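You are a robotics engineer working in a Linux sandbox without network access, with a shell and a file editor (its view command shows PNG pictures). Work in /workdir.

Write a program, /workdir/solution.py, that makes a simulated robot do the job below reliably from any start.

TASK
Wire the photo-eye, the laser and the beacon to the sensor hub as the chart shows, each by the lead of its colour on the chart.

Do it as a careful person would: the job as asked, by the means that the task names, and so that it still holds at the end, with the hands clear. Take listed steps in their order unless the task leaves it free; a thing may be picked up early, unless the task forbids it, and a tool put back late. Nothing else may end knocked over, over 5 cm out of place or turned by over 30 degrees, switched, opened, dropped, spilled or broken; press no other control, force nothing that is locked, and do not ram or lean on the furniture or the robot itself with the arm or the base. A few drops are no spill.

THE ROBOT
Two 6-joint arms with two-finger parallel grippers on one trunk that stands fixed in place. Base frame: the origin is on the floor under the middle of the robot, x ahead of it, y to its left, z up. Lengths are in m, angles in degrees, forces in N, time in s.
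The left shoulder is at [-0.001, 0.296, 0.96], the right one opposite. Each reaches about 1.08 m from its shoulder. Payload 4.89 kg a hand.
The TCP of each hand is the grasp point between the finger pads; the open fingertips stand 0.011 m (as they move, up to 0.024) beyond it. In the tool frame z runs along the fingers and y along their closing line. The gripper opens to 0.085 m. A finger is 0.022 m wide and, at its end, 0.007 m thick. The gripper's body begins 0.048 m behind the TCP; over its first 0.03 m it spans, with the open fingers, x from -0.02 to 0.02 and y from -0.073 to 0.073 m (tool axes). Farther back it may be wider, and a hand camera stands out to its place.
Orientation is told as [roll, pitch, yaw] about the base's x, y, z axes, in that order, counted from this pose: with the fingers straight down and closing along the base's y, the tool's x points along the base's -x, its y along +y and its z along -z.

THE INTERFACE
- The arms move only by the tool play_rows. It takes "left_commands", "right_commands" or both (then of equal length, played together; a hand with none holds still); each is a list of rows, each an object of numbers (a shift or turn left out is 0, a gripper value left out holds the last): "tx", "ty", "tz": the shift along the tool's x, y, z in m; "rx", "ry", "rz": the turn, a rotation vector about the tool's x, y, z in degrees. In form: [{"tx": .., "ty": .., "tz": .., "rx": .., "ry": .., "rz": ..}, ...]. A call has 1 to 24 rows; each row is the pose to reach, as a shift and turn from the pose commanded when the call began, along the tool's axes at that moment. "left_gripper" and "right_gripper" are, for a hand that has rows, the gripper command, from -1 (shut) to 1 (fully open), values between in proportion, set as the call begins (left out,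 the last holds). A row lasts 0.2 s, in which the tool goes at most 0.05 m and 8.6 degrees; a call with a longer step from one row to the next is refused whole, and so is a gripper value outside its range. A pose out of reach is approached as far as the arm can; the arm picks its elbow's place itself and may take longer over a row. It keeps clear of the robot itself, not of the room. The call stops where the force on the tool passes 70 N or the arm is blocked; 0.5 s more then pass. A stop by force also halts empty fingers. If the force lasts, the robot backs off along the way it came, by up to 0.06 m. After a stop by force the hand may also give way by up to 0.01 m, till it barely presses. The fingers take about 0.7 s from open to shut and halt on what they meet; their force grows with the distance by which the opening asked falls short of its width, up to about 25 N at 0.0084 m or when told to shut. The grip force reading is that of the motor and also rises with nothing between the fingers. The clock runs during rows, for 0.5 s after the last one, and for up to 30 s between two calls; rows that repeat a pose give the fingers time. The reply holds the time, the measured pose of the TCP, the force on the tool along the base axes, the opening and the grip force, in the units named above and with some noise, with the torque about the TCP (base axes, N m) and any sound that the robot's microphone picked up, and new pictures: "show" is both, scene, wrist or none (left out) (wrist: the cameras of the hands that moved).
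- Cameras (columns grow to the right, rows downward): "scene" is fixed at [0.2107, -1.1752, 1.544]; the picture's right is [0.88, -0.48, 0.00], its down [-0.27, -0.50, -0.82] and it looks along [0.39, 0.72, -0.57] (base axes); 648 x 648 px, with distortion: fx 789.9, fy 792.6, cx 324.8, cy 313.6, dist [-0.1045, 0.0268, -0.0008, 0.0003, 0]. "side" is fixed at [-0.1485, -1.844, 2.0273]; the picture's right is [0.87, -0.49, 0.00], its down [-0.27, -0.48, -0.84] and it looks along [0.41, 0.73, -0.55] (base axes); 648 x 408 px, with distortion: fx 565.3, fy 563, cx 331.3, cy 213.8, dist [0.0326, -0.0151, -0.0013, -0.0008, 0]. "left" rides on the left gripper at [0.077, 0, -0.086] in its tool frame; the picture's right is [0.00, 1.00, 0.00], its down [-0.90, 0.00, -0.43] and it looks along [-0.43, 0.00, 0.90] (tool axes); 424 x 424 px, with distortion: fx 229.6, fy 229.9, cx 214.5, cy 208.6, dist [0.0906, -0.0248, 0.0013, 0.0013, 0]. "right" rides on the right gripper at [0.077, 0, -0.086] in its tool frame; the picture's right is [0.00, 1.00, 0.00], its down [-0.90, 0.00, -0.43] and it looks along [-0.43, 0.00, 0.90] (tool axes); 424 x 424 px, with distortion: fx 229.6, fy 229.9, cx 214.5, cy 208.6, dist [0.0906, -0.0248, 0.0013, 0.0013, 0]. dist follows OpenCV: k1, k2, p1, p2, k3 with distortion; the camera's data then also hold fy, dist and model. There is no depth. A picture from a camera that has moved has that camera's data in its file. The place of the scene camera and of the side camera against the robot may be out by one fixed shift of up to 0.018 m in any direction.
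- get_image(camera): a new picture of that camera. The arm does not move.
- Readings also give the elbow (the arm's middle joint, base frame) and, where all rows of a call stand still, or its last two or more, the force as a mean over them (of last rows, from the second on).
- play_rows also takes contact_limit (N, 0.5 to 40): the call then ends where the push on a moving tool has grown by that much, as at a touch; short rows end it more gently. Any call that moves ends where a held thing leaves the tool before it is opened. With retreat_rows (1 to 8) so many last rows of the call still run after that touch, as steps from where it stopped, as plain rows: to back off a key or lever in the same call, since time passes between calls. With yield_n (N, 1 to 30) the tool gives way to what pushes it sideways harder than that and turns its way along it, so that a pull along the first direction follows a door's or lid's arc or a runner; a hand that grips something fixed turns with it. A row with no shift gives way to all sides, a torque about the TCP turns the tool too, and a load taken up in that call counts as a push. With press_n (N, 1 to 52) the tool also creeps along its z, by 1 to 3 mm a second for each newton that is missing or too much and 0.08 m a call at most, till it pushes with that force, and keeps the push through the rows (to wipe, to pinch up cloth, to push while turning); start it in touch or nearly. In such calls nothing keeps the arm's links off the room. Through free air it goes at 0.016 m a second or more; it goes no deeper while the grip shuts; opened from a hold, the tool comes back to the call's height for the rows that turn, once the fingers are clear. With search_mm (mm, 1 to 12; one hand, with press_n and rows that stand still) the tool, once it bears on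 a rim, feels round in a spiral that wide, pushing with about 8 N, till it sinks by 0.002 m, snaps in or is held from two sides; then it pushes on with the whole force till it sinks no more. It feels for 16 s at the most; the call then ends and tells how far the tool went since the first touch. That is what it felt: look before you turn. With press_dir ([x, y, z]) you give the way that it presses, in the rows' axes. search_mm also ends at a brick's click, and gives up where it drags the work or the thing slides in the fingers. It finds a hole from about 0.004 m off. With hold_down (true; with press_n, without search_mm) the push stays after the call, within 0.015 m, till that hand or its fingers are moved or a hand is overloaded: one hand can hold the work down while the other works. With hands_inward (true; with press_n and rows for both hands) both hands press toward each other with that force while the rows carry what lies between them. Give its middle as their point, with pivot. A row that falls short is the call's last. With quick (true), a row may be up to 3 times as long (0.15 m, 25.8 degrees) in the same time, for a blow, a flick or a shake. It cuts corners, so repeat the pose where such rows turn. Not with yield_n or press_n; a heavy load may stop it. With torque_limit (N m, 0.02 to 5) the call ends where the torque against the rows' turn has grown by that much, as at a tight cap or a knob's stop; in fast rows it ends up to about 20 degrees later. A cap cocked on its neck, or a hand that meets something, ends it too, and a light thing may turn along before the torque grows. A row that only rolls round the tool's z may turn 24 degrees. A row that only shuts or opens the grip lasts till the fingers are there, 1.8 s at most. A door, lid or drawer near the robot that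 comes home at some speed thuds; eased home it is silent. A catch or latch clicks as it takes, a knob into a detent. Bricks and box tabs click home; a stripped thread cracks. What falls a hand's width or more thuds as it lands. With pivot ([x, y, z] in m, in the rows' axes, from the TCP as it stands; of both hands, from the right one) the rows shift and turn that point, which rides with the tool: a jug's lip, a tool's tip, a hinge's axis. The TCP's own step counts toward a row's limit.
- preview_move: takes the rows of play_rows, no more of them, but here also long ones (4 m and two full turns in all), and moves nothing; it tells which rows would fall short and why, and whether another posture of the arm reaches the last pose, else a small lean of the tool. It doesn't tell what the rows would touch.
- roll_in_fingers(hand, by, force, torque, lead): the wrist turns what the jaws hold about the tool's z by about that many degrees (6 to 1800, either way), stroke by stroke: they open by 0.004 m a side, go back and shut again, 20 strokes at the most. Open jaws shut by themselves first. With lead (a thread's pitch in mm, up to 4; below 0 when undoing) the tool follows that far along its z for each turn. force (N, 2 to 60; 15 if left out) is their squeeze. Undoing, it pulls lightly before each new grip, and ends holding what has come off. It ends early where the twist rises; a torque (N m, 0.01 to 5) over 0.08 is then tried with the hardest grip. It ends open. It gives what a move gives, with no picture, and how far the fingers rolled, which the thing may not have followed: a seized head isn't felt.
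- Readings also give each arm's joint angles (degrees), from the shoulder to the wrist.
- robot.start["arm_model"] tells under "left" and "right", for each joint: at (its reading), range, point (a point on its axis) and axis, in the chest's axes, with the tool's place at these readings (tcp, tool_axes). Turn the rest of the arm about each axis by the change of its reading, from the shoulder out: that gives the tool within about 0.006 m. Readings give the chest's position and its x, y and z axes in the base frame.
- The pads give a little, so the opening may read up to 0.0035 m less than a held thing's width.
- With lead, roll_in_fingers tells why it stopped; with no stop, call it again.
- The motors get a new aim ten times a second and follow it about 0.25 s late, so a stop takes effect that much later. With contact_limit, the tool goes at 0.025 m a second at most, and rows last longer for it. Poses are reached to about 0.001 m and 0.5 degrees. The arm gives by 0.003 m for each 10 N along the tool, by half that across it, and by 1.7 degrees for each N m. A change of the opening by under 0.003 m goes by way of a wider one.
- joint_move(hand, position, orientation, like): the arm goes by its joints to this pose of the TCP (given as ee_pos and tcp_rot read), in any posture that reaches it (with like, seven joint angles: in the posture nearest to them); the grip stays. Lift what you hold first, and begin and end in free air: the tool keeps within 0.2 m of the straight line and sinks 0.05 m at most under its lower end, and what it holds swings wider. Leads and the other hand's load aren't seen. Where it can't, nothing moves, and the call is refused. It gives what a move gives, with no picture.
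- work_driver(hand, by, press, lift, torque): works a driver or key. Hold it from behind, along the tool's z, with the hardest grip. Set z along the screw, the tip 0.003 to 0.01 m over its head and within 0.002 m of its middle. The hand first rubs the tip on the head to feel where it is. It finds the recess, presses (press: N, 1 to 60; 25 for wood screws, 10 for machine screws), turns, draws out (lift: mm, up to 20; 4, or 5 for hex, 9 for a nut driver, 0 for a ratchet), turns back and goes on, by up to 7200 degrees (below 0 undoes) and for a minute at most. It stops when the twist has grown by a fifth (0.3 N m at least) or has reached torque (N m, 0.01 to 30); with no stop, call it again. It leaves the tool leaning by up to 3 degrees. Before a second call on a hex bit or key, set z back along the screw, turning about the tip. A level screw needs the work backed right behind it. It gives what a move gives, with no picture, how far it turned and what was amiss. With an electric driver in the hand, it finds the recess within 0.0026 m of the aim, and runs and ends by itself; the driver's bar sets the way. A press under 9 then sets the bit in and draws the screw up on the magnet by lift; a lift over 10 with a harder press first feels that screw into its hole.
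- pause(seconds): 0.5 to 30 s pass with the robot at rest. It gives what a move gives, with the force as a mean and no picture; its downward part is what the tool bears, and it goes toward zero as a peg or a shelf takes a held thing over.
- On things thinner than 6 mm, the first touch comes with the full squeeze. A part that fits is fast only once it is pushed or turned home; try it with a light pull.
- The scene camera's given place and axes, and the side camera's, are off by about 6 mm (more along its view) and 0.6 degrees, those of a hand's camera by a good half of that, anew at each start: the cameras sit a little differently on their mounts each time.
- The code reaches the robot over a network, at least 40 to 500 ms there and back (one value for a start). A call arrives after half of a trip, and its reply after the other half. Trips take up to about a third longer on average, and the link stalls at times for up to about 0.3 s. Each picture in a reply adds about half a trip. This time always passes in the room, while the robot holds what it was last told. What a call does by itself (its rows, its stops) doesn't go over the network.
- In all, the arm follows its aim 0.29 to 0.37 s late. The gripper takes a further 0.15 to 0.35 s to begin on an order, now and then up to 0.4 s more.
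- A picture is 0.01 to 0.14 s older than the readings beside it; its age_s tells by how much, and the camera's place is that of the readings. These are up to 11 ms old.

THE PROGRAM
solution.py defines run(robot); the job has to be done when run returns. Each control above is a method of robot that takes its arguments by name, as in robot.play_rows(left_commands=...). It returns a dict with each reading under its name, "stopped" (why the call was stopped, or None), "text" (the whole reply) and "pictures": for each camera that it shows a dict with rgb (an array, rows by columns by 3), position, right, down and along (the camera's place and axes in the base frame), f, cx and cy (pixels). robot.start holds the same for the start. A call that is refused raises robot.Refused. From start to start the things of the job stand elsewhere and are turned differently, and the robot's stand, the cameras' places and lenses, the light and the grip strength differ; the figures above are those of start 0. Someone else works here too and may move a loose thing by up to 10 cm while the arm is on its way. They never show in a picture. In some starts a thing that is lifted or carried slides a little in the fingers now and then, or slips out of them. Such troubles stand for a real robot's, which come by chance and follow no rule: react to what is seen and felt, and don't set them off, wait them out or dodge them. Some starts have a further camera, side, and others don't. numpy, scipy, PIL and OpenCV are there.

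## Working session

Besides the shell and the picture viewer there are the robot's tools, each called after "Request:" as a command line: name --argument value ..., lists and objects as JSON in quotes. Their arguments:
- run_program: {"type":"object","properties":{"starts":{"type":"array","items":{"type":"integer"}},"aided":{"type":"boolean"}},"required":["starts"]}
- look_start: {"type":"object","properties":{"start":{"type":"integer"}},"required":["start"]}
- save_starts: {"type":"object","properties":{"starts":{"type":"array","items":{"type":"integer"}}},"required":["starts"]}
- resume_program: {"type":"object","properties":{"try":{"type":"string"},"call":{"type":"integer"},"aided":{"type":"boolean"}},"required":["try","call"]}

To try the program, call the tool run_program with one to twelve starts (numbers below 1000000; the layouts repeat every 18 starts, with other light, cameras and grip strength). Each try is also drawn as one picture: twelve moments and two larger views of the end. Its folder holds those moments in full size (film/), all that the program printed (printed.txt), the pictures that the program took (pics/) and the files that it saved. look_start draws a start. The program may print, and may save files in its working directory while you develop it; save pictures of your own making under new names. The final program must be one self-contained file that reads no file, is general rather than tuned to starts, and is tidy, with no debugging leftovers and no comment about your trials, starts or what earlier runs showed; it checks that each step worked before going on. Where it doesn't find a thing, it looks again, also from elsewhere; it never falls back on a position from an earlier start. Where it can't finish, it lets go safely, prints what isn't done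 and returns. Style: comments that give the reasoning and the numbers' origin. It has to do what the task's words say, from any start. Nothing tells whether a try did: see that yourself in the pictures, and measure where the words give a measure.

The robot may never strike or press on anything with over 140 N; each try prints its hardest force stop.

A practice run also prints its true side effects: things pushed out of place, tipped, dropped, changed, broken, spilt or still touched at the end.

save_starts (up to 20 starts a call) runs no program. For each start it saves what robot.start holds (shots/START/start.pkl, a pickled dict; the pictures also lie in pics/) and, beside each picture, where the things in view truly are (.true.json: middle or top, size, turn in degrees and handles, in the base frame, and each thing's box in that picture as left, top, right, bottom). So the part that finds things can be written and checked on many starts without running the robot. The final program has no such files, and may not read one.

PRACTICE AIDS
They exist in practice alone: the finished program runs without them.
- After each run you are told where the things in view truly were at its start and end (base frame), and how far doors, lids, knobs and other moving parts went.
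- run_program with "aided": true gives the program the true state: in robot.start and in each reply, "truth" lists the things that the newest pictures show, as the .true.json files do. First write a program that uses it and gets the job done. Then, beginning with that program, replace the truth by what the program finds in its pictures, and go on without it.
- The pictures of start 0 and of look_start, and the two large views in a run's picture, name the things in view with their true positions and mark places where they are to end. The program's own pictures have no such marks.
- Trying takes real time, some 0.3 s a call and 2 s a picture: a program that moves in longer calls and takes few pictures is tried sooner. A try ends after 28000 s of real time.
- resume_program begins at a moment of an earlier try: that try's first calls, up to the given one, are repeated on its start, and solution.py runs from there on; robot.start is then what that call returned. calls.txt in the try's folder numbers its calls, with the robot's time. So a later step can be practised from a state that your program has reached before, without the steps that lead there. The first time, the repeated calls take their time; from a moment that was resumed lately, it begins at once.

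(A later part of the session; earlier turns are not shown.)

View /workdir/view/a.png

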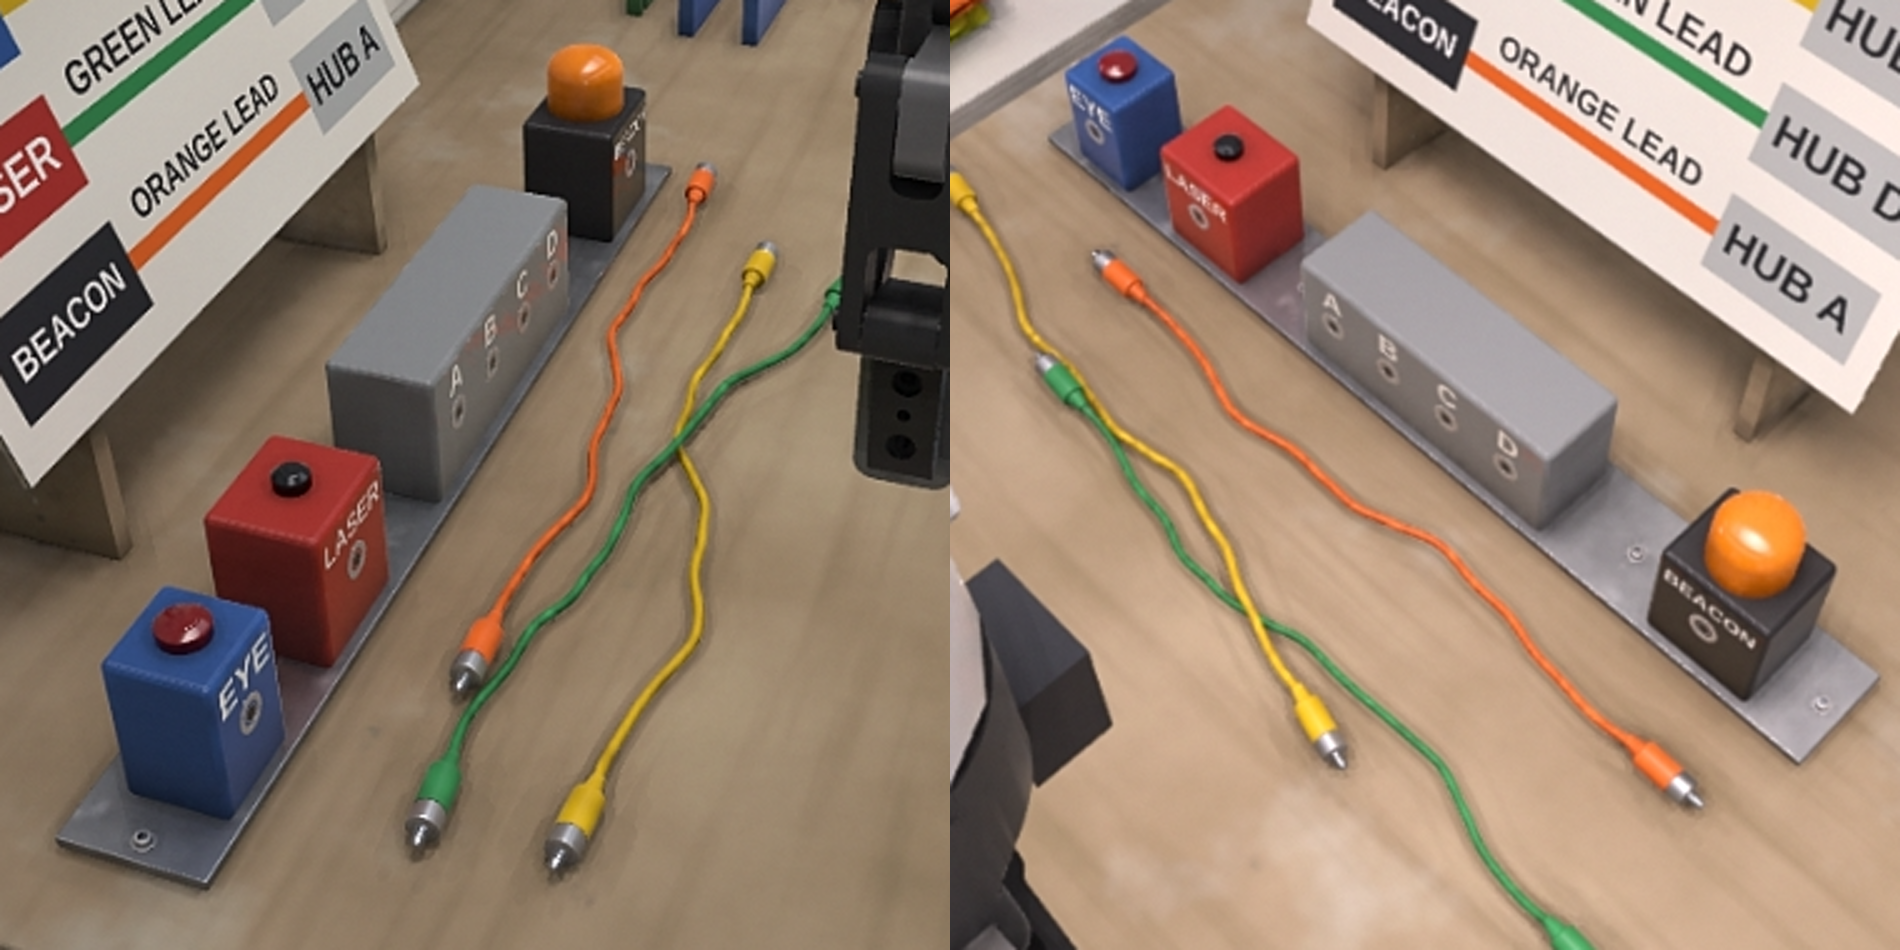

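```bash
cd /workdir; cat > dev/base.py <<'E'
import numpy as np, cv2, pickle
from scipy.spatial.transform import Rotation as Rot
R0=np.diag([-1.,1.,-1.])
def rpy(r,p,y): return Rot.from_euler('xyz',[r,p,y],degrees=True).as_matrix()@R0
class Arm:
    def __init__(s,robot,hand):
        s.r=robot; s.h=hand; s.take(robot.start); s.cp=s.p.copy(); s.cR=s.R.copy(); s.n=0
    def take(s,o):
        s.o=o; s.p=np.array(o[s.h+'_ee_pos']); s.R=rpy(*o[s.h+'_tcp_rot']); s.f=np.array(o[s.h+'_wrist_force']); s.op=o[s.h+'_opening']
    def rows(s,p,R,step=0.04,ang=7.,hold=1):
        d=s.cR.T@(np.array(p)-s.cp); w=Rot.from_matrix(s.cR.T@R).as_rotvec(degrees=True)
        n=int(max(1,np.ceil(np.linalg.norm(d)/step),np.ceil(np.linalg.norm(w)/ang)))
        return [dict(zip(('tx','ty','tz','rx','ry','rz'),map(float,np.r_[d,w]*min(1,(i+1)/n)))) for i in range(n+hold)]
    def go(s,p,R=None,grip=None,step=0.04,ang=7.,hold=1,**kw):
        p=np.array(p,float); R=s.cR if R is None else R
        rows=s.rows(p,R,step,ang,hold)
        if len(rows)>24:
            w=Rot.from_matrix(s.cR.T@R).as_rotvec()
            s.go((p+s.cp)/2,s.cR@Rot.from_rotvec(w/2).as_matrix(),grip,step,ang,0)
            return s.go(p,R,grip,step,ang,hold,**kw)
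        a={s.h+'_commands':rows}
        if grip is not None: a[s.h+'_gripper']=grip
        o=s.r.play_rows(**a,**kw); s.take(o)
        if o['stopped']:
            print('STOP',o['stopped']); s.cp=s.p.copy(); s.cR=s.R.copy()
        else: s.cp=p; s.cR=R
        return o
    def pic(s,name,cam=None):
        cam=cam or s.h
        o=s.r.get_image(camera=cam); P=o['pictures'][cam]
        pickle.dump(dict(pic=P,p=s.p,R=s.R,truth=o.get('truth'),op=s.op),open(name+'.pkl','wb'))
        return P
E
cat > dev/e1.py <<'E'
def run(robot):
    print(robot.start.get('truth'))
    A=Arm(robot,'right'); B=Arm(robot,'left')
    B.go([0.45,0.3,1.07])
    A.go([0.68,-0.45,0.92],rpy(0,0,0)); A.pic('a0'); print(A.o['text'])
    A.go([0.68,-0.15,0.92],rpy(0,0,0)); A.pic('a1'); print(A.p,A.o['right_tcp_rot'])
    A.go([0.75,-0.3,0.9],rpy(0,-45,0)); A.pic('a2'); print(A.p,A.o['right_tcp_rot'])
    for k,y in enumerate([-0.05,-0.13,-0.25,-0.35,-0.55]):
        A.go([0.80,y,0.785],rpy(0,-40,0)); A.pic(f'b{k}'); print(A.p,A.o['right_tcp_rot'],A.o['right_joint angles'])
    A.pic('s0','scene')
    A.go([0.77,-0.55,0.80],rpy(0,0,0)); 
    A.go([0.798,-0.60,0.76],rpy(0,0,-90)); A.pic('c0');A.pic('s1','scene')
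    A.go([0.798,-0.60,0.85],rpy(0,0,-90));
    A.go([0.72,-0.55,0.85],rpy(0,0,0));
    for p,r in (([0.84,-0.0,0.76],(0,0,0)),([0.84,-0.0,0.76],(0,-25,0)),([0.75,0.08,0.73],(0,0,90)),([0.75,0.08,0.73],(0,-25,90))):
        print(p,r,robot.preview_move(right_commands=A.rows(p,rpy(*r),step=0.2,ang=30,hold=0))['text'])
E
cat dev/base.py dev/e1.py > solution.py
```

```text
(no output)
```

Request:
run_program --starts '[0]' --aided true

```text
start 0: the program ran to its end; ended at 29 s after 28 calls; force stops 2, the hardest at 100 N; side effects: none; picture: runs/002_start0/film.png
truly, at the start (base frame, m): yellow lead middle [0.711, -0.235, 0.724]; yellow plug middle [0.747, -0.013, 0.727], turned -9.0 degrees; yellow plug middle [0.667, -0.454, 0.727], turned 167.0 degrees; green lead middle [0.688, -0.344, 0.723]; green plug middle [0.649, -0.126, 0.727], turned 7.0 degrees; green plug middle [0.725, -0.562, 0.727], turned -176.0 degrees; orange lead middle [0.795, -0.385, 0.723]; orange plug middle [0.793, -0.161, 0.727], turned 1.0 degrees; orange plug middle [0.798, -0.608, 0.727], turned -179.0 degrees; folded orange t-shirt middle [0.773, 0.204, 0.751], turned -89.0 degrees; folded yellow t-shirt middle [0.77, 0.208, 0.73], turned -91.0 degrees
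truly, at the end (base frame, m): yellow lead middle [0.711, -0.235, 0.724]; yellow plug middle [0.747, -0.013, 0.727], turned -9.0 degrees; yellow plug middle [0.667, -0.454, 0.727], turned 167.0 degrees; green lead middle [0.688, -0.344, 0.723]; green plug middle [0.649, -0.126, 0.727], turned 7.0 degrees; green plug middle [0.725, -0.562, 0.727], turned -176.0 degrees; orange lead middle [0.795, -0.385, 0.723]; orange plug middle [0.793, -0.161, 0.727], turned 1.0 degrees; orange plug middle [0.798, -0.608, 0.727], turned -179.0 degrees; outer mould wall middle [0.83, -0.96, 0.745], turned -90.0 degrees; brass wing nut middle [0.77, -0.97, 0.731], turned -90.0 degrees
 -0.185, 0.727], [0.793, -0.185, 0.727]], 'top_z': 0.727}, {'name': 'orange plug', 'centre': [0.793, -0.161, 0.727], 'size': [0.015, 0.015, 0.052], 'yaw': 1.0, 'tilt': 90, 'foot_top_z': [0.72, 0.735]}, {'name': 'orange plug', 'centre': [0.798, -0.608, 0.727], 'size': [0.015, 0.015, 0.052], 'yaw': -179.0, 'tilt': 90, 'foot_top_z': [0.72, 0.735]}, {'name': 'folded orange t-shirt', 'centre': [0.773, 0.204, 0.751], 'size': [0.215, 0.244, 0.021], 'yaw': -89.0, 'tilt': 0, 'foot_top_z': [0.741, 0.761]}, {'name': 'folded yellow t-shirt', 'centre': [0.77, 0.208, 0.73], 'size': [0.215, 0.244, 0.021], 'yaw': -91.0, 'tilt': 0, 'foot_top_z': [0.718, 0.742]}]
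time: 5.0
left_ee_pos: [0.4503, 0.3001, 1.0709]
left_tcp_rot: [0.0, 0.0, 0.0]
left_wrist_force: [-1.1, 0.3, 0.6]
left_wrist_torque: [0.0, -0.01, 0.02]
left_opening: 0.0852
left_gripper_force: 0.0
left_joint angles: [-2.1, -13.9, 0.0, 112.6, 98.7, 90.0, -2.1]
left_elbow: [-0.0414, 0.4084, 1.372]
right_ee_pos: [0.679, -0.4506, 0.9201]
right_tcp_rot: [0.0, 0.1, 0.0]
right_wrist_force: [0.2, 0.2, 0.0]
right_wrist_torque: [0.0, 0.01, 0.0]
right_opening: 0.0853
right_gripper_force: 0.0
right_joint angles: [-15.3, 22.5, 0.0, 96.5, 119.0, 90.0, -15.3]
right_elbow: [0.2161, -0.4584, 1.3543]
right joints allow a turn about the tool's z of: [190.0, -160.0]
chest position: [-0.0, 0.0002, 0.96]
chest axes: [[1.0, 0.0001, 0.0001], [-0.0001, 1.0, 0.0001], [-0.0001, -0.0001, 1.0]]
[ 0.681  -0.1486  0.9194] [0.0, 0.0, 0.0]
[ 0.7511 -0.3008  0.9018] [0.0, -45.1, 0.2]
[ 0.7993 -0.0478  0.7844] [-0.2, -40.3, 0.2] [21.4, 54.6, 0.0, 85.1, 177.9, 103.7, 16.5]
[ 0.7996 -0.1296  0.7839] [0.1, -40.0, 0.1] [14.5, 51.4, 0.0, 92.9, 183.4, 99.2, 11.2]
[ 0.8003 -0.2489  0.7859] [0.0, -39.9, 0.1] [3.6, 48.1, 0.0, 101.0, 189.0, 92.2, 2.6]
[ 0.7988 -0.3474  0.785 ] [0.1, -40.0, 0.1] [-6.1, 46.7, 0.0, 104.9, 191.4, 86.0, -4.8]
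[ 0.8015 -0.5501  0.7851] [0.0, -39.9, 0.1] [-25.4, 46.9, 0.0, 103.2, 187.2, 73.9, -20.1]
STOP stopped in row 11 (right hand): the force on the tool passed its limit at 93 N (the readings are from after the stop); the commanded pose is now the measured one
STOP stopped in row 5 (right hand): the force on the tool passed its limit at 100 N (the readings are from after the stop); the commanded pose is now the measured one
[0.84, -0.0, 0.76] (0, 0, 0) every row is in reach
[0.84, -0.0, 0.76] (0, -25, 0) every row is in reach
[0.75, 0.08, 0.73] (0, 0, 90) every row is in reach
[0.75, 0.08, 0.73] (0, -25, 90) every row is in reach
```

```bash
cd /workdir; ls runs/002_start0 runs/002_start0/*/ | head -70 | tr '\n' ' '; cat runs/002_start0/calls.txt | cut -c1-200 | tail -14; cat > dev/vw.py <<'E'
import sys,pickle,cv2,numpy as np
def load(f):
    return pickle.load(open(f,'rb'))
def sheet(ims,cols,out='/workdir/view/a.png'):
    h=max(i.shape[0] for i in ims); w=max(i.shape[1] for i in ims)
    ims=[cv2.copyMakeBorder(i,0,h-i.shape[0],0,w-i.shape[1],cv2.BORDER_CONSTANT) for i in ims]
    while len(ims)%cols: ims.append(np.zeros_like(ims[0]))
    m=np.vstack([np.hstack(ims[k:k+cols]) for k in range(0,len(ims),cols)])
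    cv2.imwrite(out,m[...,::-1])
if __name__=='__main__':
    d=sys.argv[1]; sc=float(sys.argv[2]); cols=int(sys.argv[3]); ims=[]
    for n in sys.argv[4:]:
        im=load(f'{d}/{n}.pkl')['pic']['rgb']
        if im.shape[0]==424: im=im[::-1,::-1]
        im=cv2.resize(np.ascontiguousarray(im),(int(424*sc),int(424*sc)),interpolation=cv2.INTER_CUBIC)
        cv2.putText(im,n,(5,20),0,0.7,(255,255,0),2); ims.append(im)
    sheet(ims,cols)
E
python3 dev/vw.py runs/002_start0 1.1 4 a0 a1 a2 b0 b1 b2 b3 b4 s0 c0 s1
```

```text
runs/002_start0: a0.pkl a1.pkl a2.pkl b0.pkl b1.pkl b2.pkl b3.pkl b4.pkl c0.pkl calls.txt film film.png pics printed.txt s0.pkl s1.pkl solution.py  runs/002_start0/film/: 00_0s.png 01_5s.png 02_5s.png 03_12s.png 04_12s.png 05_19s.png 06_19s.png 07_19s.png 08_19s.png 09_24s.png 10_24s.png 11_29s.png  runs/002_start0/pics/: 000_left.json 000_left.png 000_right.json 000_right.png 000_scene.json 000_scene.png 000_side.json 000_side.png 003_right.json 003_right.png 006_right.json 006_right.png 008_right.json 008_right.png 011_right.json 011_right.png 013_right.json 013_right.png 015_right.json 015_right.png 017_right.json 017_right.png 020_right.json 020_right.png 021_scene.json 021_scene.png 024_right.json 024_right.png 025_scene.json 025_scene.png 15 16.9 s get_image
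16 19.0 s play_rows
17 19.1 s get_image
18 19.2 s get_image
19 21.3 s play_rows
20 24.0 s play_rows
21 24.1 s get_image
22 24.2 s get_image
23 25.6 s play_rows
24 28.3 s play_rows
25 28.4 s preview_move
26 28.4 s preview_move
27 28.5 s preview_move
28 28.6 s preview_move
```

View /workdir/view/a.png

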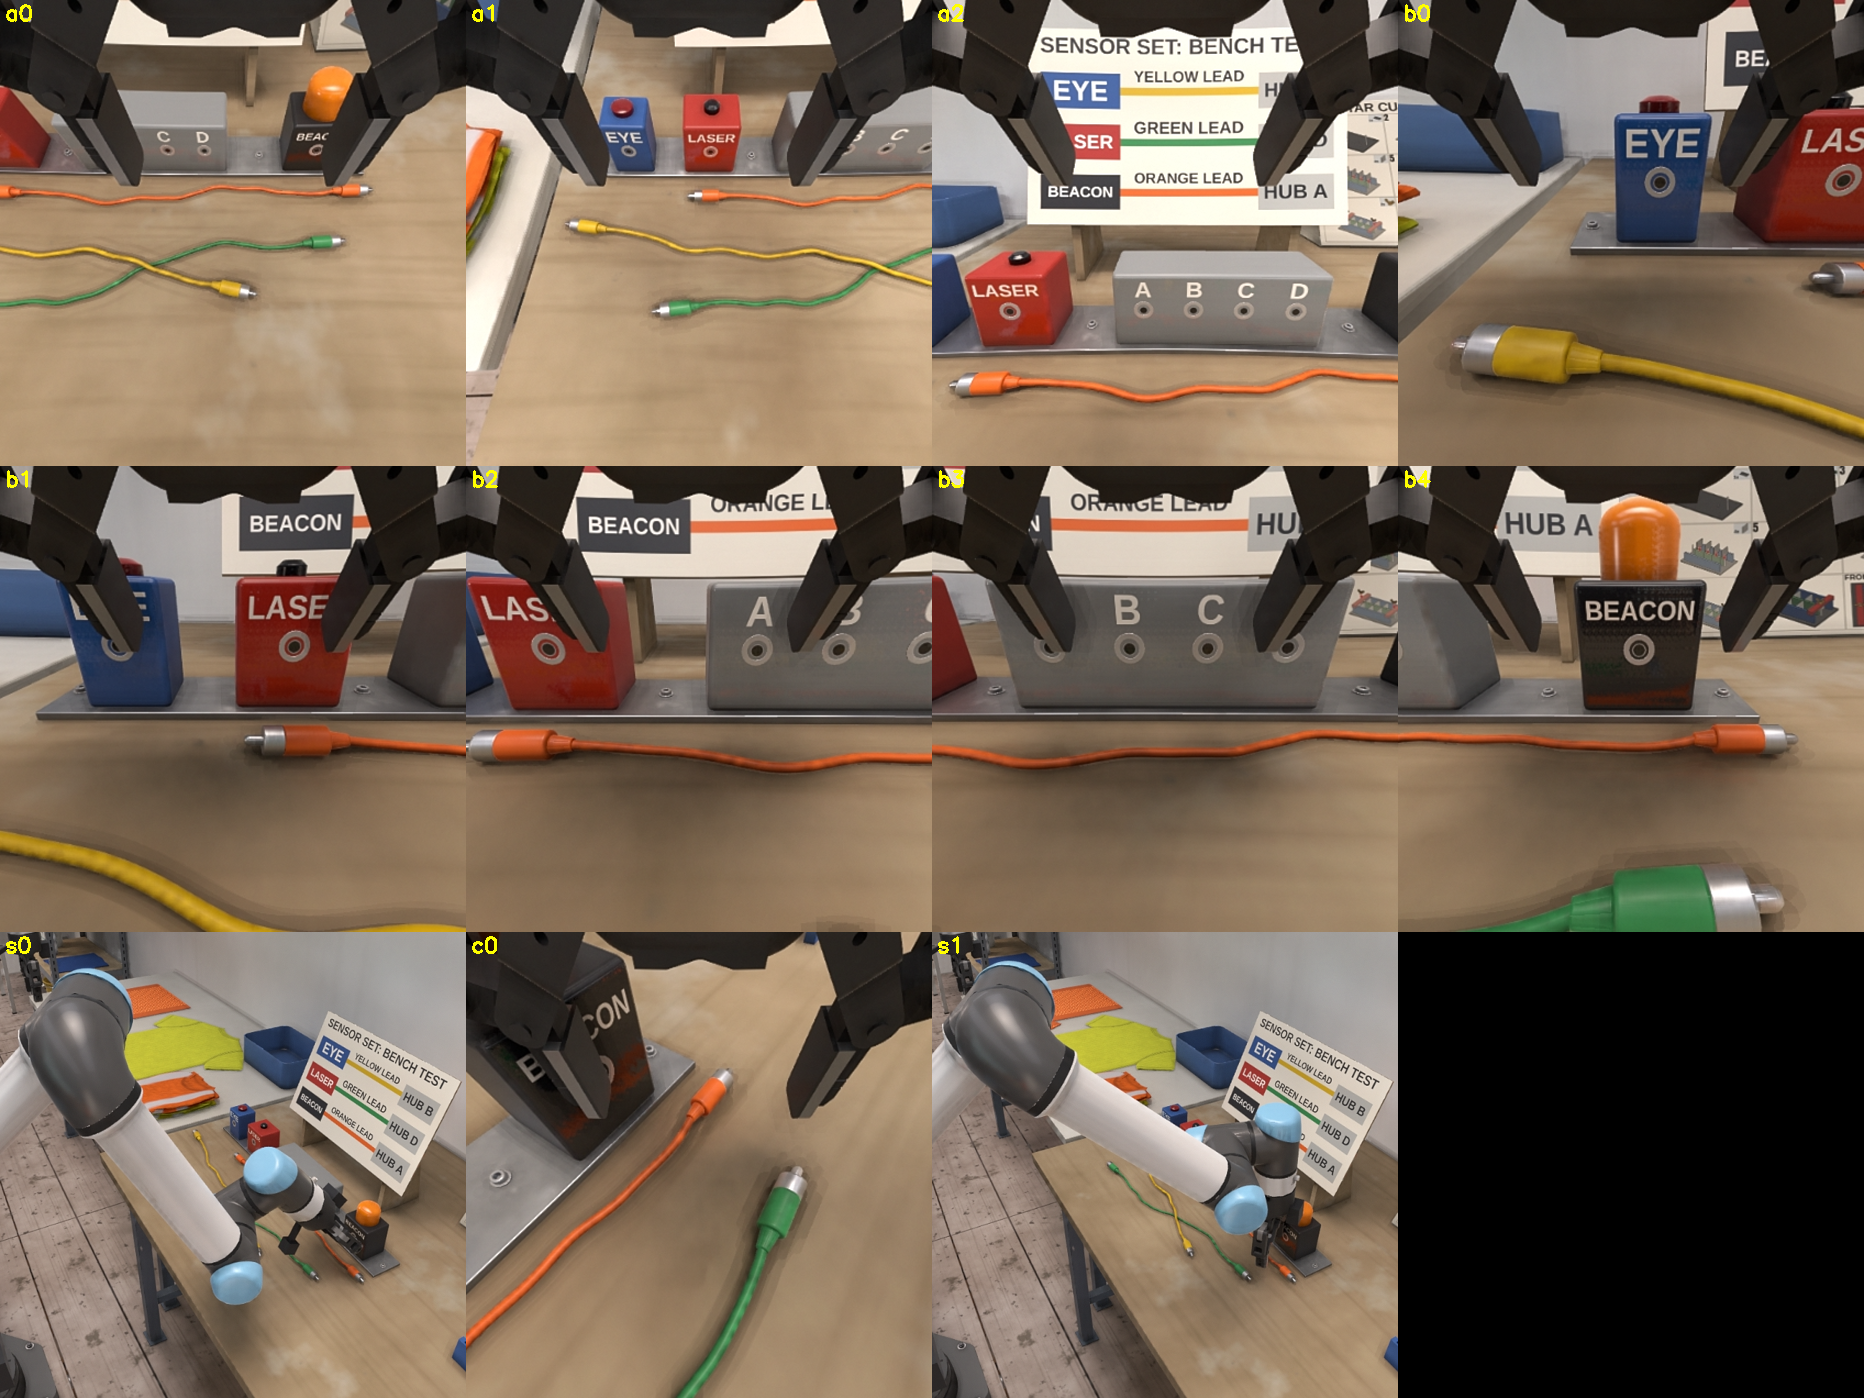

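```bash
cd /workdir; cat > dev/cam.py <<'E'
import numpy as np,cv2,pickle
class Cam:
    def __init__(s,P):
        s.rgb=P['rgb']; s.c=np.array(P['position'],float); M=np.array([P['right'],P['down'],P['along']],float)
        u,_,vt=np.linalg.svd(M); s.M=u@vt
        s.K=np.array([[P['f'],0,P['cx']],[0,P.get('fy',P['f']),P['cy']],[0,0,1.]]); s.d=np.array(P.get('dist',np.zeros(5)),float)
    def proj(s,X):
        X=np.asarray(X,float); q=(X-s.c)@s.M.T; x=q[...,0]/q[...,2]; y=q[...,1]/q[...,2]
        r=x*x+y*y; k1,k2,p1,p2,k3=s.d; f=1+k1*r+k2*r*r+k3*r**3
        return np.stack([s.K[0,0]*(x*f+2*p1*x*y+p2*(r+2*x*x))+s.K[0,2],s.K[1,1]*(y*f+p1*(r+2*y*y)+2*p2*x*y)+s.K[1,2]],-1)
    def ray(s,uv):
        uv=np.asarray(uv,float); n=cv2.undistortPointsIter(uv.reshape(-1,1,2),s.K,s.d,None,None,(3,30,1e-9)).reshape(-1,2)
        r=np.c_[n,np.ones(len(n))]@s.M; r/=np.linalg.norm(r,axis=1,keepdims=True); return r.reshape(uv.shape[:-1]+(3,))
    def ortho(s,o,u,v,w,h,res):
        U,V=np.meshgrid(np.arange(w)*res,np.arange(h)*res)
        uv=s.proj(np.array(o)+U[...,None]*np.array(u)+V[...,None]*np.array(v)).astype(np.float32)
        return cv2.remap(s.rgb,uv[...,0],uv[...,1],cv2.INTER_CUBIC)
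def tri(obs):
    A=np.zeros((3,3));b=np.zeros(3)
    for c,uv in obs:
        r=c.ray(uv); Q=np.eye(3)-np.outer(r,r); A+=Q; b+=Q@c.c
    X=np.linalg.solve(A,b); return X,[np.round(c.proj(X)-uv,1).tolist() for c,uv in obs]
def LC(f): return Cam(pickle.load(open(f,'rb'))['pic'])
E
cat > dev/g1.py <<'E'
import sys; sys.path.insert(0,'/workdir/dev')
from cam import *; from vw import sheet
names='a0 a1 a2 b0 b1 b2 b3 b4'.split()
C={n:LC(f'/workdir/runs/002_start0/{n}.pkl') for n in names}
def px(n,x,y):
    k=names.index(n); x-=466*(k%4); y-=466*(k//4); return C[n],np.array([423-((x+.5)/1.099-.5),423-((y+.5)/1.099-.5)])
for nm,o in dict(eye=[('a1',628,152),('b0',1659,182)],laser=[('a1',711,152),('a2',1010,311),('b0',1843,181),('b1',294,646),('b2',548,649)],A=[('a2',1143,310),('b2',757,649)],B=[('a2',1193,310),('b2',838,649),('b3',1129,648)],C=[('a0',167,150),('a2',1244,310),('b3',1208,648)],D=[('a0',204,150),('a2',1296,312),('b3',1288,648)],bea=[('a0',317,150),('b4',1639,649)]).items():
    X,r=tri([px(*a) for a in o]); print(nm,X.round(4),r)
E
python3 dev/g1.py
```

```text
eye [ 0.8294 -0.0663  0.7691] [[0.6, 0.3], [-1.1, -0.7]]
laser [ 0.8303 -0.1668  0.7691] [[0.8, 0.4], [0.2, -0.2], [-0.9, 0.5], [-1.0, -0.4], [-0.8, -0.5]]
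A [ 0.8283 -0.2839  0.7703] [[0.3, 0.3], [-0.5, -0.4]]
B [ 0.8295 -0.3288  0.7696] [[0.4, 0.3], [-0.6, -0.1], [-0.1, -0.2]]
C [ 0.8306 -0.3745  0.7694] [[0.0, -0.2], [0.4, 0.3], [-0.6, -0.1]]
D [ 0.8309 -0.4197  0.7688] [[-0.2, -0.6], [0.7, 0.9], [-0.4, -0.1]]
bea [ 0.8292 -0.5566  0.7703] [[0.2, -0.1], [-0.4, 0.2]]
```

```bash
cd /workdir; cat > dev/g2.py <<'E'
import sys; sys.path.insert(0,'/workdir/dev')
from cam import *; from vw import sheet
names='a0 a1 a2 b0 b1 b2 b3 b4 c0'.split()
C={n:LC(f'/workdir/runs/002_start0/{n}.pkl') for n in names}
def grid(im,res,step=0.01):
    im=im.copy(); k=int(round(step/res))
    im[::k,::4]=(0,255,255); im[::4,::k]=(0,255,255); return im
ims=[]
res=0.00025
for n,y in (('b0',-0.0663),('b1',-0.1668),('b3',-0.3288),('b4',-0.5566)):
    ims.append(grid(C[n].ortho([0.8297,y+0.05,0.7695+0.05],[0,-1,0],[0,0,-1],440,440,res),res))
# plugs
res=0.000125
def plug(n,c,yaw):
    d=np.array([-np.sin(np.radians(yaw)),np.cos(np.radians(yaw)),0]); v=C[n].c-c; v-=d*(v@d); v/=np.linalg.norm(v); w=np.cross(v,d)
    return grid(C[n].ortho(np.array(c)-d*0.04-w*0.015,d,w,640,240,res),res,0.005)
p=[plug('b1',[0.793,-0.161,0.7275],1),plug('b0',[0.747,-0.013,0.7275],-9),plug('c0',[0.725,-0.562,0.7275],-176)]
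a=np.hstack(ims); b=np.hstack(p); a=cv2.copyMakeBorder(a,0,0,0,b.shape[1]-a.shape[1],0)
cv2.imwrite('/workdir/view/a.png',np.vstack([a,b])[...,::-1])
E
python3 dev/g2.py
```

```text
(no output)
```

View /workdir/view/a.png

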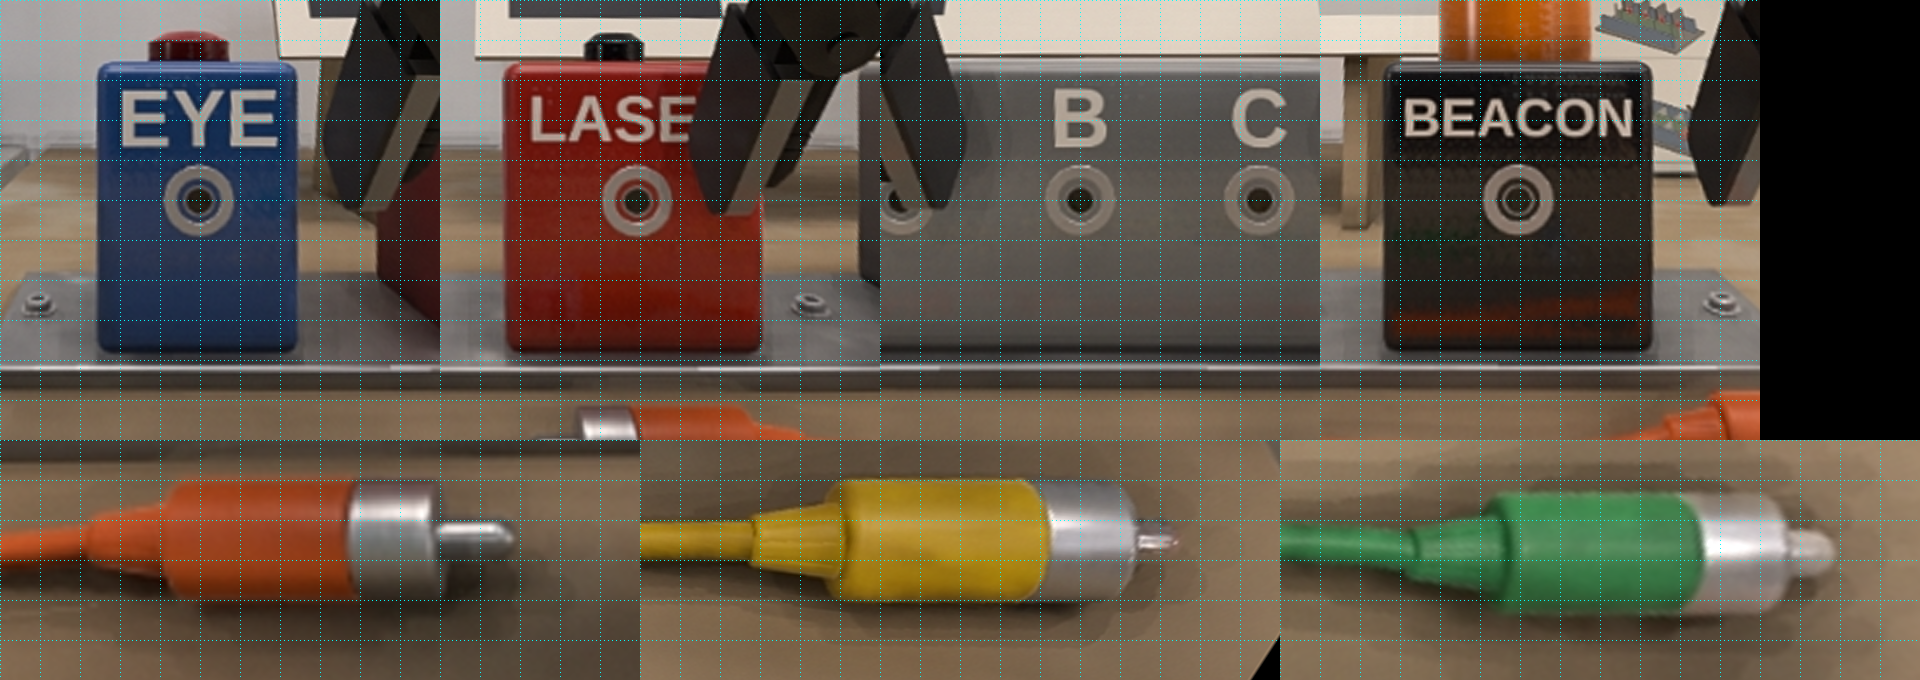

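```bash
cd /workdir; cat > dev/e2.py <<'E'
def G(w): return w/0.0425-1
def st(A,t=''):
    o=A.o; print(t,'t',o['time'],'p',A.p,o[A.h+'_tcp_rot'],'F',A.f,o[A.h+'_wrist_torque'],'op',A.op,o[A.h+'_gripper_force'],[l for l in o['text'].split('\n') if 'sound' in l or 'click' in l])
def plugs(o): return [(t['name'],t['centre'],t['yaw'],t['tilt']) for t in o['truth'] if 'plug' in t['name']]
def run(robot):
    A=Arm(robot,'right'); B=Arm(robot,'left')
    B.go([0.45,0.3,1.07])
    A.go([0.60,-0.25,0.77],rpy(0,0,0),grip=G(0.03)); st(A)
    A.go([0.60,-0.25,0.735],step=0.003,contact_limit=4); st(A,'touch')
    A.go([0.60,-0.25,0.82])
    yaw=81; d=np.array([np.cos(np.radians(yaw)),np.sin(np.radians(yaw)),0])
    p=np.array([0.747,-0.013,0.745])-0.006*d
    A.go(p+[0,0,0.06],rpy(0,0,yaw),hold=2); A.pic('g0')
    A.go(p,step=0.01,hold=2); st(A,'down'); A.pic('g1')
    A.go(p,grip=-1,hold=5); st(A,'shut'); A.pic('g2')
    A.go(p+[0,0,0.05],step=0.01); st(A,'up'); A.pic('g3')
    z=0.745+0.7695-0.7275
    A.go([0.8297-0.06,-0.0663,z],rpy(0,0,0),step=0.02,hold=3); st(A,'pre'); A.pic('g4'); A.pic('s4','scene')
    print(plugs(robot.get_image(camera='scene')))
    B.go([0.72,0.12,0.86],rpy(-40,0,-90+0)@np.eye(3) if 0 else rpy(0,-35,-70)); B.pic('l4')
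    A.go([0.8297-0.04,-0.0663,z],step=0.005,hold=3); st(A,'pre2'); A.pic('g5')
    for k in range(12):
        o=A.go(A.cp+[0.002,0,0],step=0.002,hold=2); st(A,'in')
        if abs(A.f[0])>12: break
    A.pic('g6'); B.pic('l6'); print(plugs(robot.get_image(camera='scene')))
E
cat dev/base.py dev/e2.py > solution.py
```

```text
(no output)
```

Request:
run_program --starts '[0]' --aided true

```text
start 0: the program ran to its end; ended at 48 s after 35 calls; force stops 0; side effects: yellow sensor lead a is still touched; picture: runs/003_start0/film.png
truly, at the start (base frame, m): yellow lead middle [0.711, -0.235, 0.724]; yellow plug middle [0.747, -0.013, 0.727], turned -9.0 degrees; yellow plug middle [0.667, -0.454, 0.727], turned 167.0 degrees; green lead middle [0.688, -0.344, 0.723]; green plug middle [0.649, -0.126, 0.727], turned 7.0 degrees; green plug middle [0.725, -0.562, 0.727], turned -176.0 degrees; orange lead middle [0.795, -0.385, 0.723]; orange plug middle [0.793, -0.161, 0.727], turned 1.0 degrees; orange plug middle [0.798, -0.608, 0.727], turned -179.0 degrees; folded orange t-shirt middle [0.773, 0.204, 0.751], turned -89.0 degrees; folded yellow t-shirt middle [0.77, 0.208, 0.73], turned -91.0 degrees
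truly, at the end (base frame, m): yellow lead middle [0.693, -0.209, 0.736]; yellow plug middle [0.814, -0.065, 0.767], turned -89.0 degrees; yellow plug middle [0.671, -0.425, 0.728], turned -173.0 degrees; green lead middle [0.688, -0.344, 0.723]; green plug middle [0.648, -0.125, 0.728], turned 6.0 degrees; green plug middle [0.725, -0.562, 0.728], turned -176.0 degrees; orange lead middle [0.795, -0.385, 0.723]; orange plug middle [0.793, -0.161, 0.727], turned 1.0 degrees; orange plug middle [0.798, -0.608, 0.727], turned -179.0 degrees; folded orange t-shirt middle [0.773, 0.204, 0.751], turned -89.0 degrees; folded yellow t-shirt middle [0.77, 0.208, 0.73], turned -91.0 degrees
own t 15.3 p [ 0.7452 -0.0191  0.7446] [0.0, 0.0, 81.1] F [0.4 0.2 0.6] [-0.02, -0.04, 0.02] op 0.0301 0.0 []
shut t 17.7 p [ 0.7452 -0.0192  0.7446] [0.0, 0.0, 81.1] F [ 0.2 -0.3  0.6] [0.02, 0.0, 0.01] op 0.0149 24.5 []
up t 19.9 p [ 0.7456 -0.0179  0.7947] [0.0, 0.0, 81.1] F [ 0.   0.3 -0.7] [0.01, -0.01, 0.03] op 0.0149 24.3 []
pre t 23.7 p [ 0.7695 -0.0662  0.7868] [0.1, 0.0, 0.3] F [-0.1  0.7 -0.7] [-0.02, 0.01, 0.01] op 0.0149 24.3 []
[('yellow plug', [0.775, -0.066, 0.77], -90.0, 90), ('yellow plug', [0.672, -0.431, 0.728], -172.0, 90), ('green plug', [0.648, -0.125, 0.728], 6.0, 90), ('green plug', [0.725, -0.562, 0.728], -176.0, 90), ('orange plug', [0.793, -0.161, 0.727], 1.0, 90), ('orange plug', [0.798, -0.608, 0.727], -179.0, 90)]
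pre2 t 29.5 p [ 0.7897 -0.0669  0.7868] [0.1, 0.0, 0.3] F [0.5 0.4 0.4] [-0.02, 0.02, 0.05] op 0.0149 24.8 []
in t 31.0 p [ 0.7912 -0.0665  0.7866] [0.1, 0.0, 0.3] F [ 0.4 -1.1 -0.7] [-0.02, 0.02, 0.01] op 0.0149 24.9 []
in t 32.5 p [ 0.7926 -0.066   0.7867] [0.1, 0.0, 0.3] F [-0.1  0.2  0.1] [-0.02, 0.0, 0.02] op 0.0149 25.2 []
in t 34.0 p [ 0.7952 -0.0656  0.7866] [0.1, 0.0, 0.3] F [ 0.6 -0.6  0.3] [0.0, 0.0, 0.02] op 0.0149 25.3 []
in t 35.5 p [ 0.7972 -0.0659  0.7869] [0.1, 0.0, 0.3] F [-0.2 -1.   0.5] [0.01, 0.01, 0.03] op 0.0149 25.2 []
in t 36.9 p [ 0.7986 -0.0662  0.7866] [0.1, 0.1, 0.3] F [-4.  -0.9 -0.2] [-0.03, -0.02, -0.02] op 0.0149 24.7 []
in t 38.4 p [ 0.7988 -0.0655  0.7862] [0.1, 0.3, 0.3] F [-7.1 -1.6  0.1] [-0.01, 0.06, 0.02] op 0.0149 25.0 []
in t 39.9 p [ 0.8014 -0.065   0.7838] [0.1, 0.5, 0.4] F [-6.   1.1 -3.4] [0.0, 0.19, 0.04] op 0.0149 24.4 []
in t 41.4 p [ 0.8028 -0.0653  0.784 ] [0.1, 0.7, 0.3] F [-7.5  0.1 -3.2] [-0.02, 0.21, -0.03] op 0.0149 24.6 []
in t 42.9 p [ 0.8033 -0.0654  0.784 ] [0.2, 0.6, 0.4] F [-9.1  1.4 -0.9] [0.0, 0.17, 0.04] op 0.0149 24.9 []
in t 44.3 p [ 0.8057 -0.0653  0.784 ] [0.1, 0.7, 0.4] F [-8.8  0.2 -2.7] [0.02, 0.21, 0.03] op 0.0149 25.0 []
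in t 45.8 p [ 0.8077 -0.0654  0.7839] [0.1, 0.8, 0.4] F [-9.2  1.2 -4. ] [0.03, 0.26, 0.05] op 0.0149 24.6 []
in t 47.3 p [ 0.8082 -0.0653  0.784 ] [0.1, 0.9, 0.4] F [-15.    0.1  -3.1] [0.01, 0.26, 0.0] op 0.0149 25.2 []
[('yellow plug', [0.814, -0.065, 0.767], -89.0, 88), ('yellow plug', [0.671, -0.425, 0.728], -173.0, 90), ('green plug', [0.648, -0.125, 0.728], 6.0, 90), ('green plug', [0.725, -0.562, 0.728], -176.0, 90), ('orange plug', [0.793, -0.161, 0.727], 1.0, 90), ('orange plug', [0.798, -0.608, 0.727], -179.0, 90)]
```

```bash
cd /workdir; head -4 runs/003_start0/printed.txt; python3 dev/vw.py runs/003_start0 1.1 4 g0 g1 g2 g4 g5 g6 s4 l6
```

```text
 t 5.4 p [ 0.5986 -0.2503  0.7704] [-0.1, 0.0, 0.0] F [-0.1  0.2  0. ] [0.0, -0.04, -0.03] op 0.0301 0.0 []
STOP stopped in row 11 (right hand): the force on the tool changed by as much as was asked; the commanded pose now lies on the row's line, as far along as the tool got
touch t 8.2 p [ 0.6002 -0.2502  0.7436] [-0.1, -0.1, -0.1] F [-0.3 -0.9  0.1] [0.01, 0.04, 0.0] op 0.0301 0.3 []
down t 15.3 p [ 0.7452 -0.0191  0.7446] [0.0, 0.0, 81.1] F [0.4 0.2 0.6] [-0.02, -0.04, 0.02] op 0.0301 0.0 []
```

View /workdir/view/a.png

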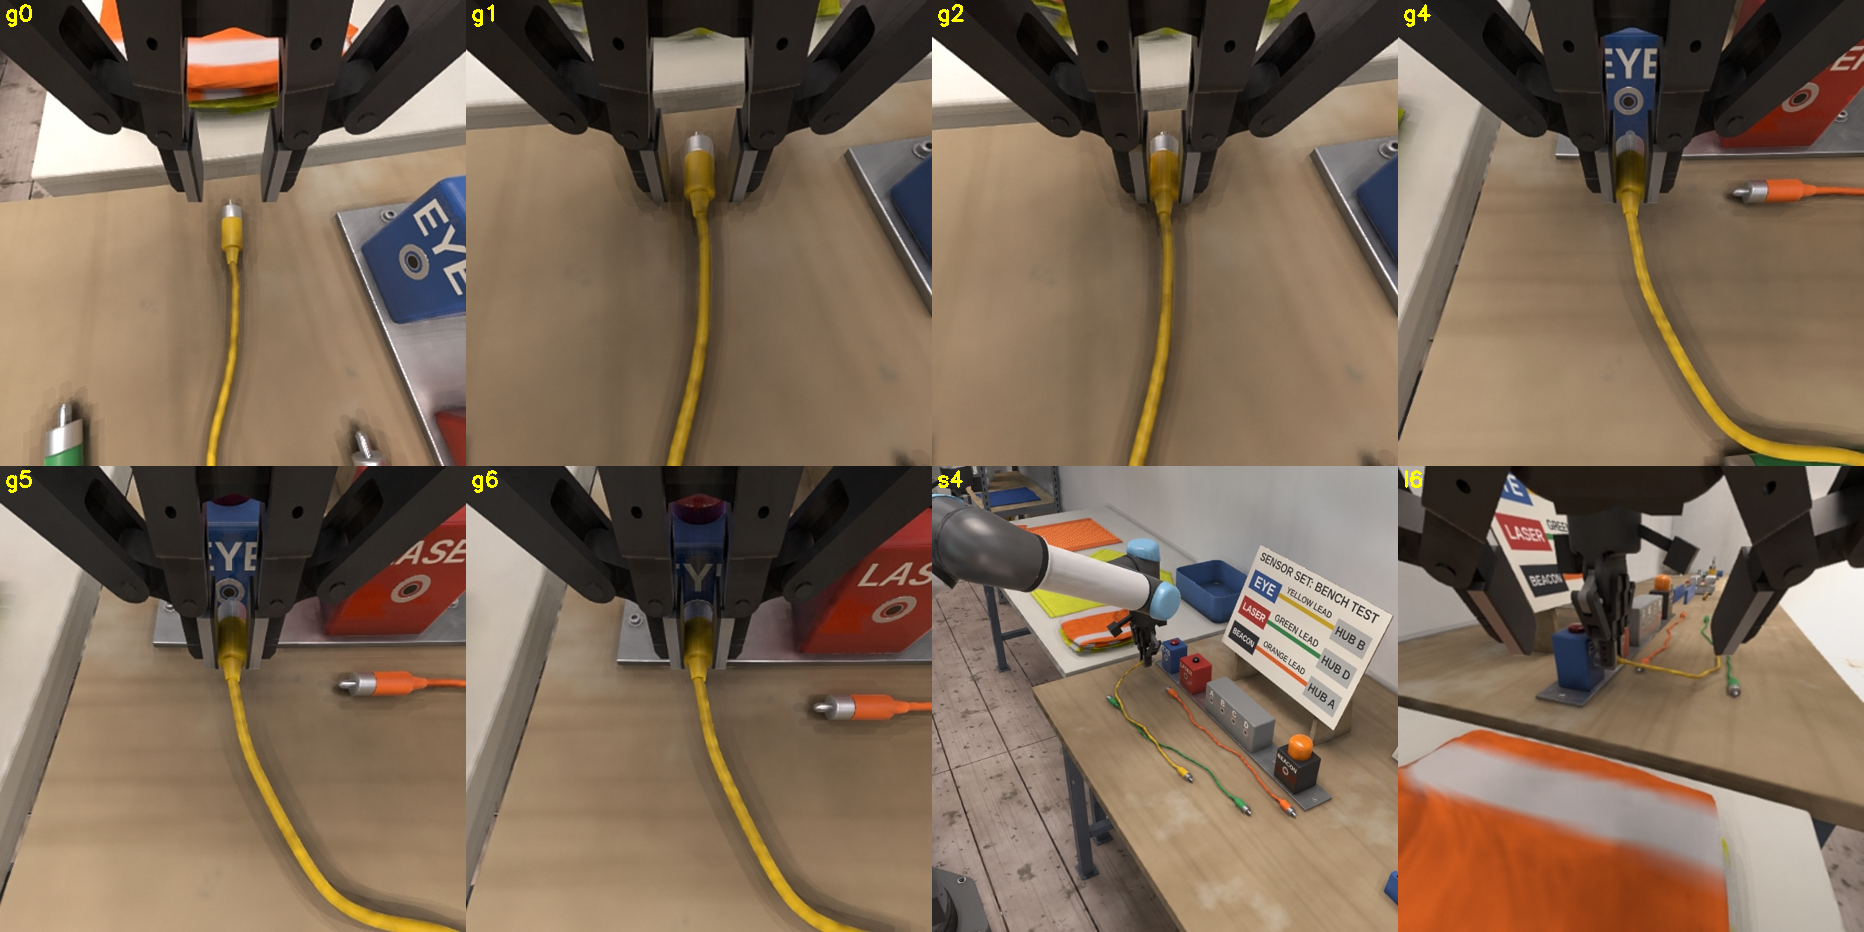

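```bash
cd /workdir; cat > dev/e3.py <<'E'
def G(w): return w/0.0425-1
def st(A,t=''):
    o=A.o; print(t,'t',o['time'],'p',A.p,o[A.h+'_tcp_rot'],'F',A.f,'op',A.op,{k:v for k,v in o.items() if 'sound' in k or 'hear' in k or 'micro' in k},[l for l in o['text'].split('\n') if 'sound' in l or 'click' in l])
def plugs(robot,A,col):
    T={}
    for c in ('scene','right','side'):
        for t in robot.get_image(camera=c)['truth']: T[(t['name'],round(t['centre'][0],2),round(t['centre'][1],2))]=t
    L=[t for t in T.values() if t['name']==col+' lead'][0]; out=[]
    for t in T.values():
        if t['name']==col+' plug':
            c=np.array(t['centre']); e=min(np.array(L['corners']),key=lambda e:np.linalg.norm(e-c))
            y=t['yaw']+90
            if (c-e)[:2]@[np.cos(np.radians(y)),np.sin(np.radians(y))]<0: y+=180
            out.append((c,(y+180)%360-180))
    print(col,out); return out
SY=dict(eye=-0.065,laser=-0.165,A=-0.2825,B=-0.3275,C=-0.3725,D=-0.4175,beacon=-0.555)
def do(robot,A,c,yaw,s,tag):
    d=np.array([np.cos(np.radians(yaw)),np.sin(np.radians(yaw)),0])
    p=np.r_[c[:2],0.745]-0.006*d
    A.go(np.r_[A.cp[:2],0.86]); A.go(np.r_[p[:2],0.86],rpy(0,0,yaw),grip=G(0.028),hold=0)
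    A.go(p+[0,0,0.03]); A.go(p,step=0.01,hold=2,contact_limit=8); st(A,'down')
    A.go(p,grip=-1,hold=5); st(A,'shut')
    A.go(p+[0,0,0.07],step=0.015)
    z=0.745+0.7665-0.7275
    A.go([0.831-0.06,SY[s],z+0.03],rpy(0,0,0),step=0.02,hold=0)
    A.go([0.831-0.04,SY[s],z],step=0.01,hold=2); st(A,'pre')
    A.go([0.831-0.01,SY[s],z],step=0.002,contact_limit=18); st(A,'in')
    x=A.p[0]
    if tag=='0':
        for k in range(3): A.go(A.cp+[0.002,0,0],step=0.002,hold=2); st(A,'more')
        for k in range(9): A.go(A.cp-[0.0015,0,0],step=0.002,hold=2); st(A,'pull')
        A.go([0.831-0.01,SY[s],z],step=0.002,contact_limit=25); st(A,'in')
    A.go(A.p,grip=G(0.028),hold=4); st(A,'open')
    A.go(A.cp+[-0.005,0,0.06],step=0.015)
    A.go([0.66,-0.33,1.0]); A.pic('w'+tag)
def run(robot):
    A=Arm(robot,'right'); B=Arm(robot,'left')
    B.go([0.45,0.3,1.07]); A.go([0.66,-0.33,1.0]); k=0
    for col,a,b in (('yellow','eye','B'),('green','laser','D'),('orange','A','beacon')):
        P=plugs(robot,A,col); c,y=max(P,key=lambda t:t[0][1]); do(robot,A,c,y,a,str(k)); k+=1
        P=plugs(robot,A,col); c,y=min(P,key=lambda t:t[0][2]); do(robot,A,c,y,b,str(k)); k+=1
        if col=='green': break
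E
cat dev/base.py dev/e3.py > solution.py
```

```text
(no output)
```

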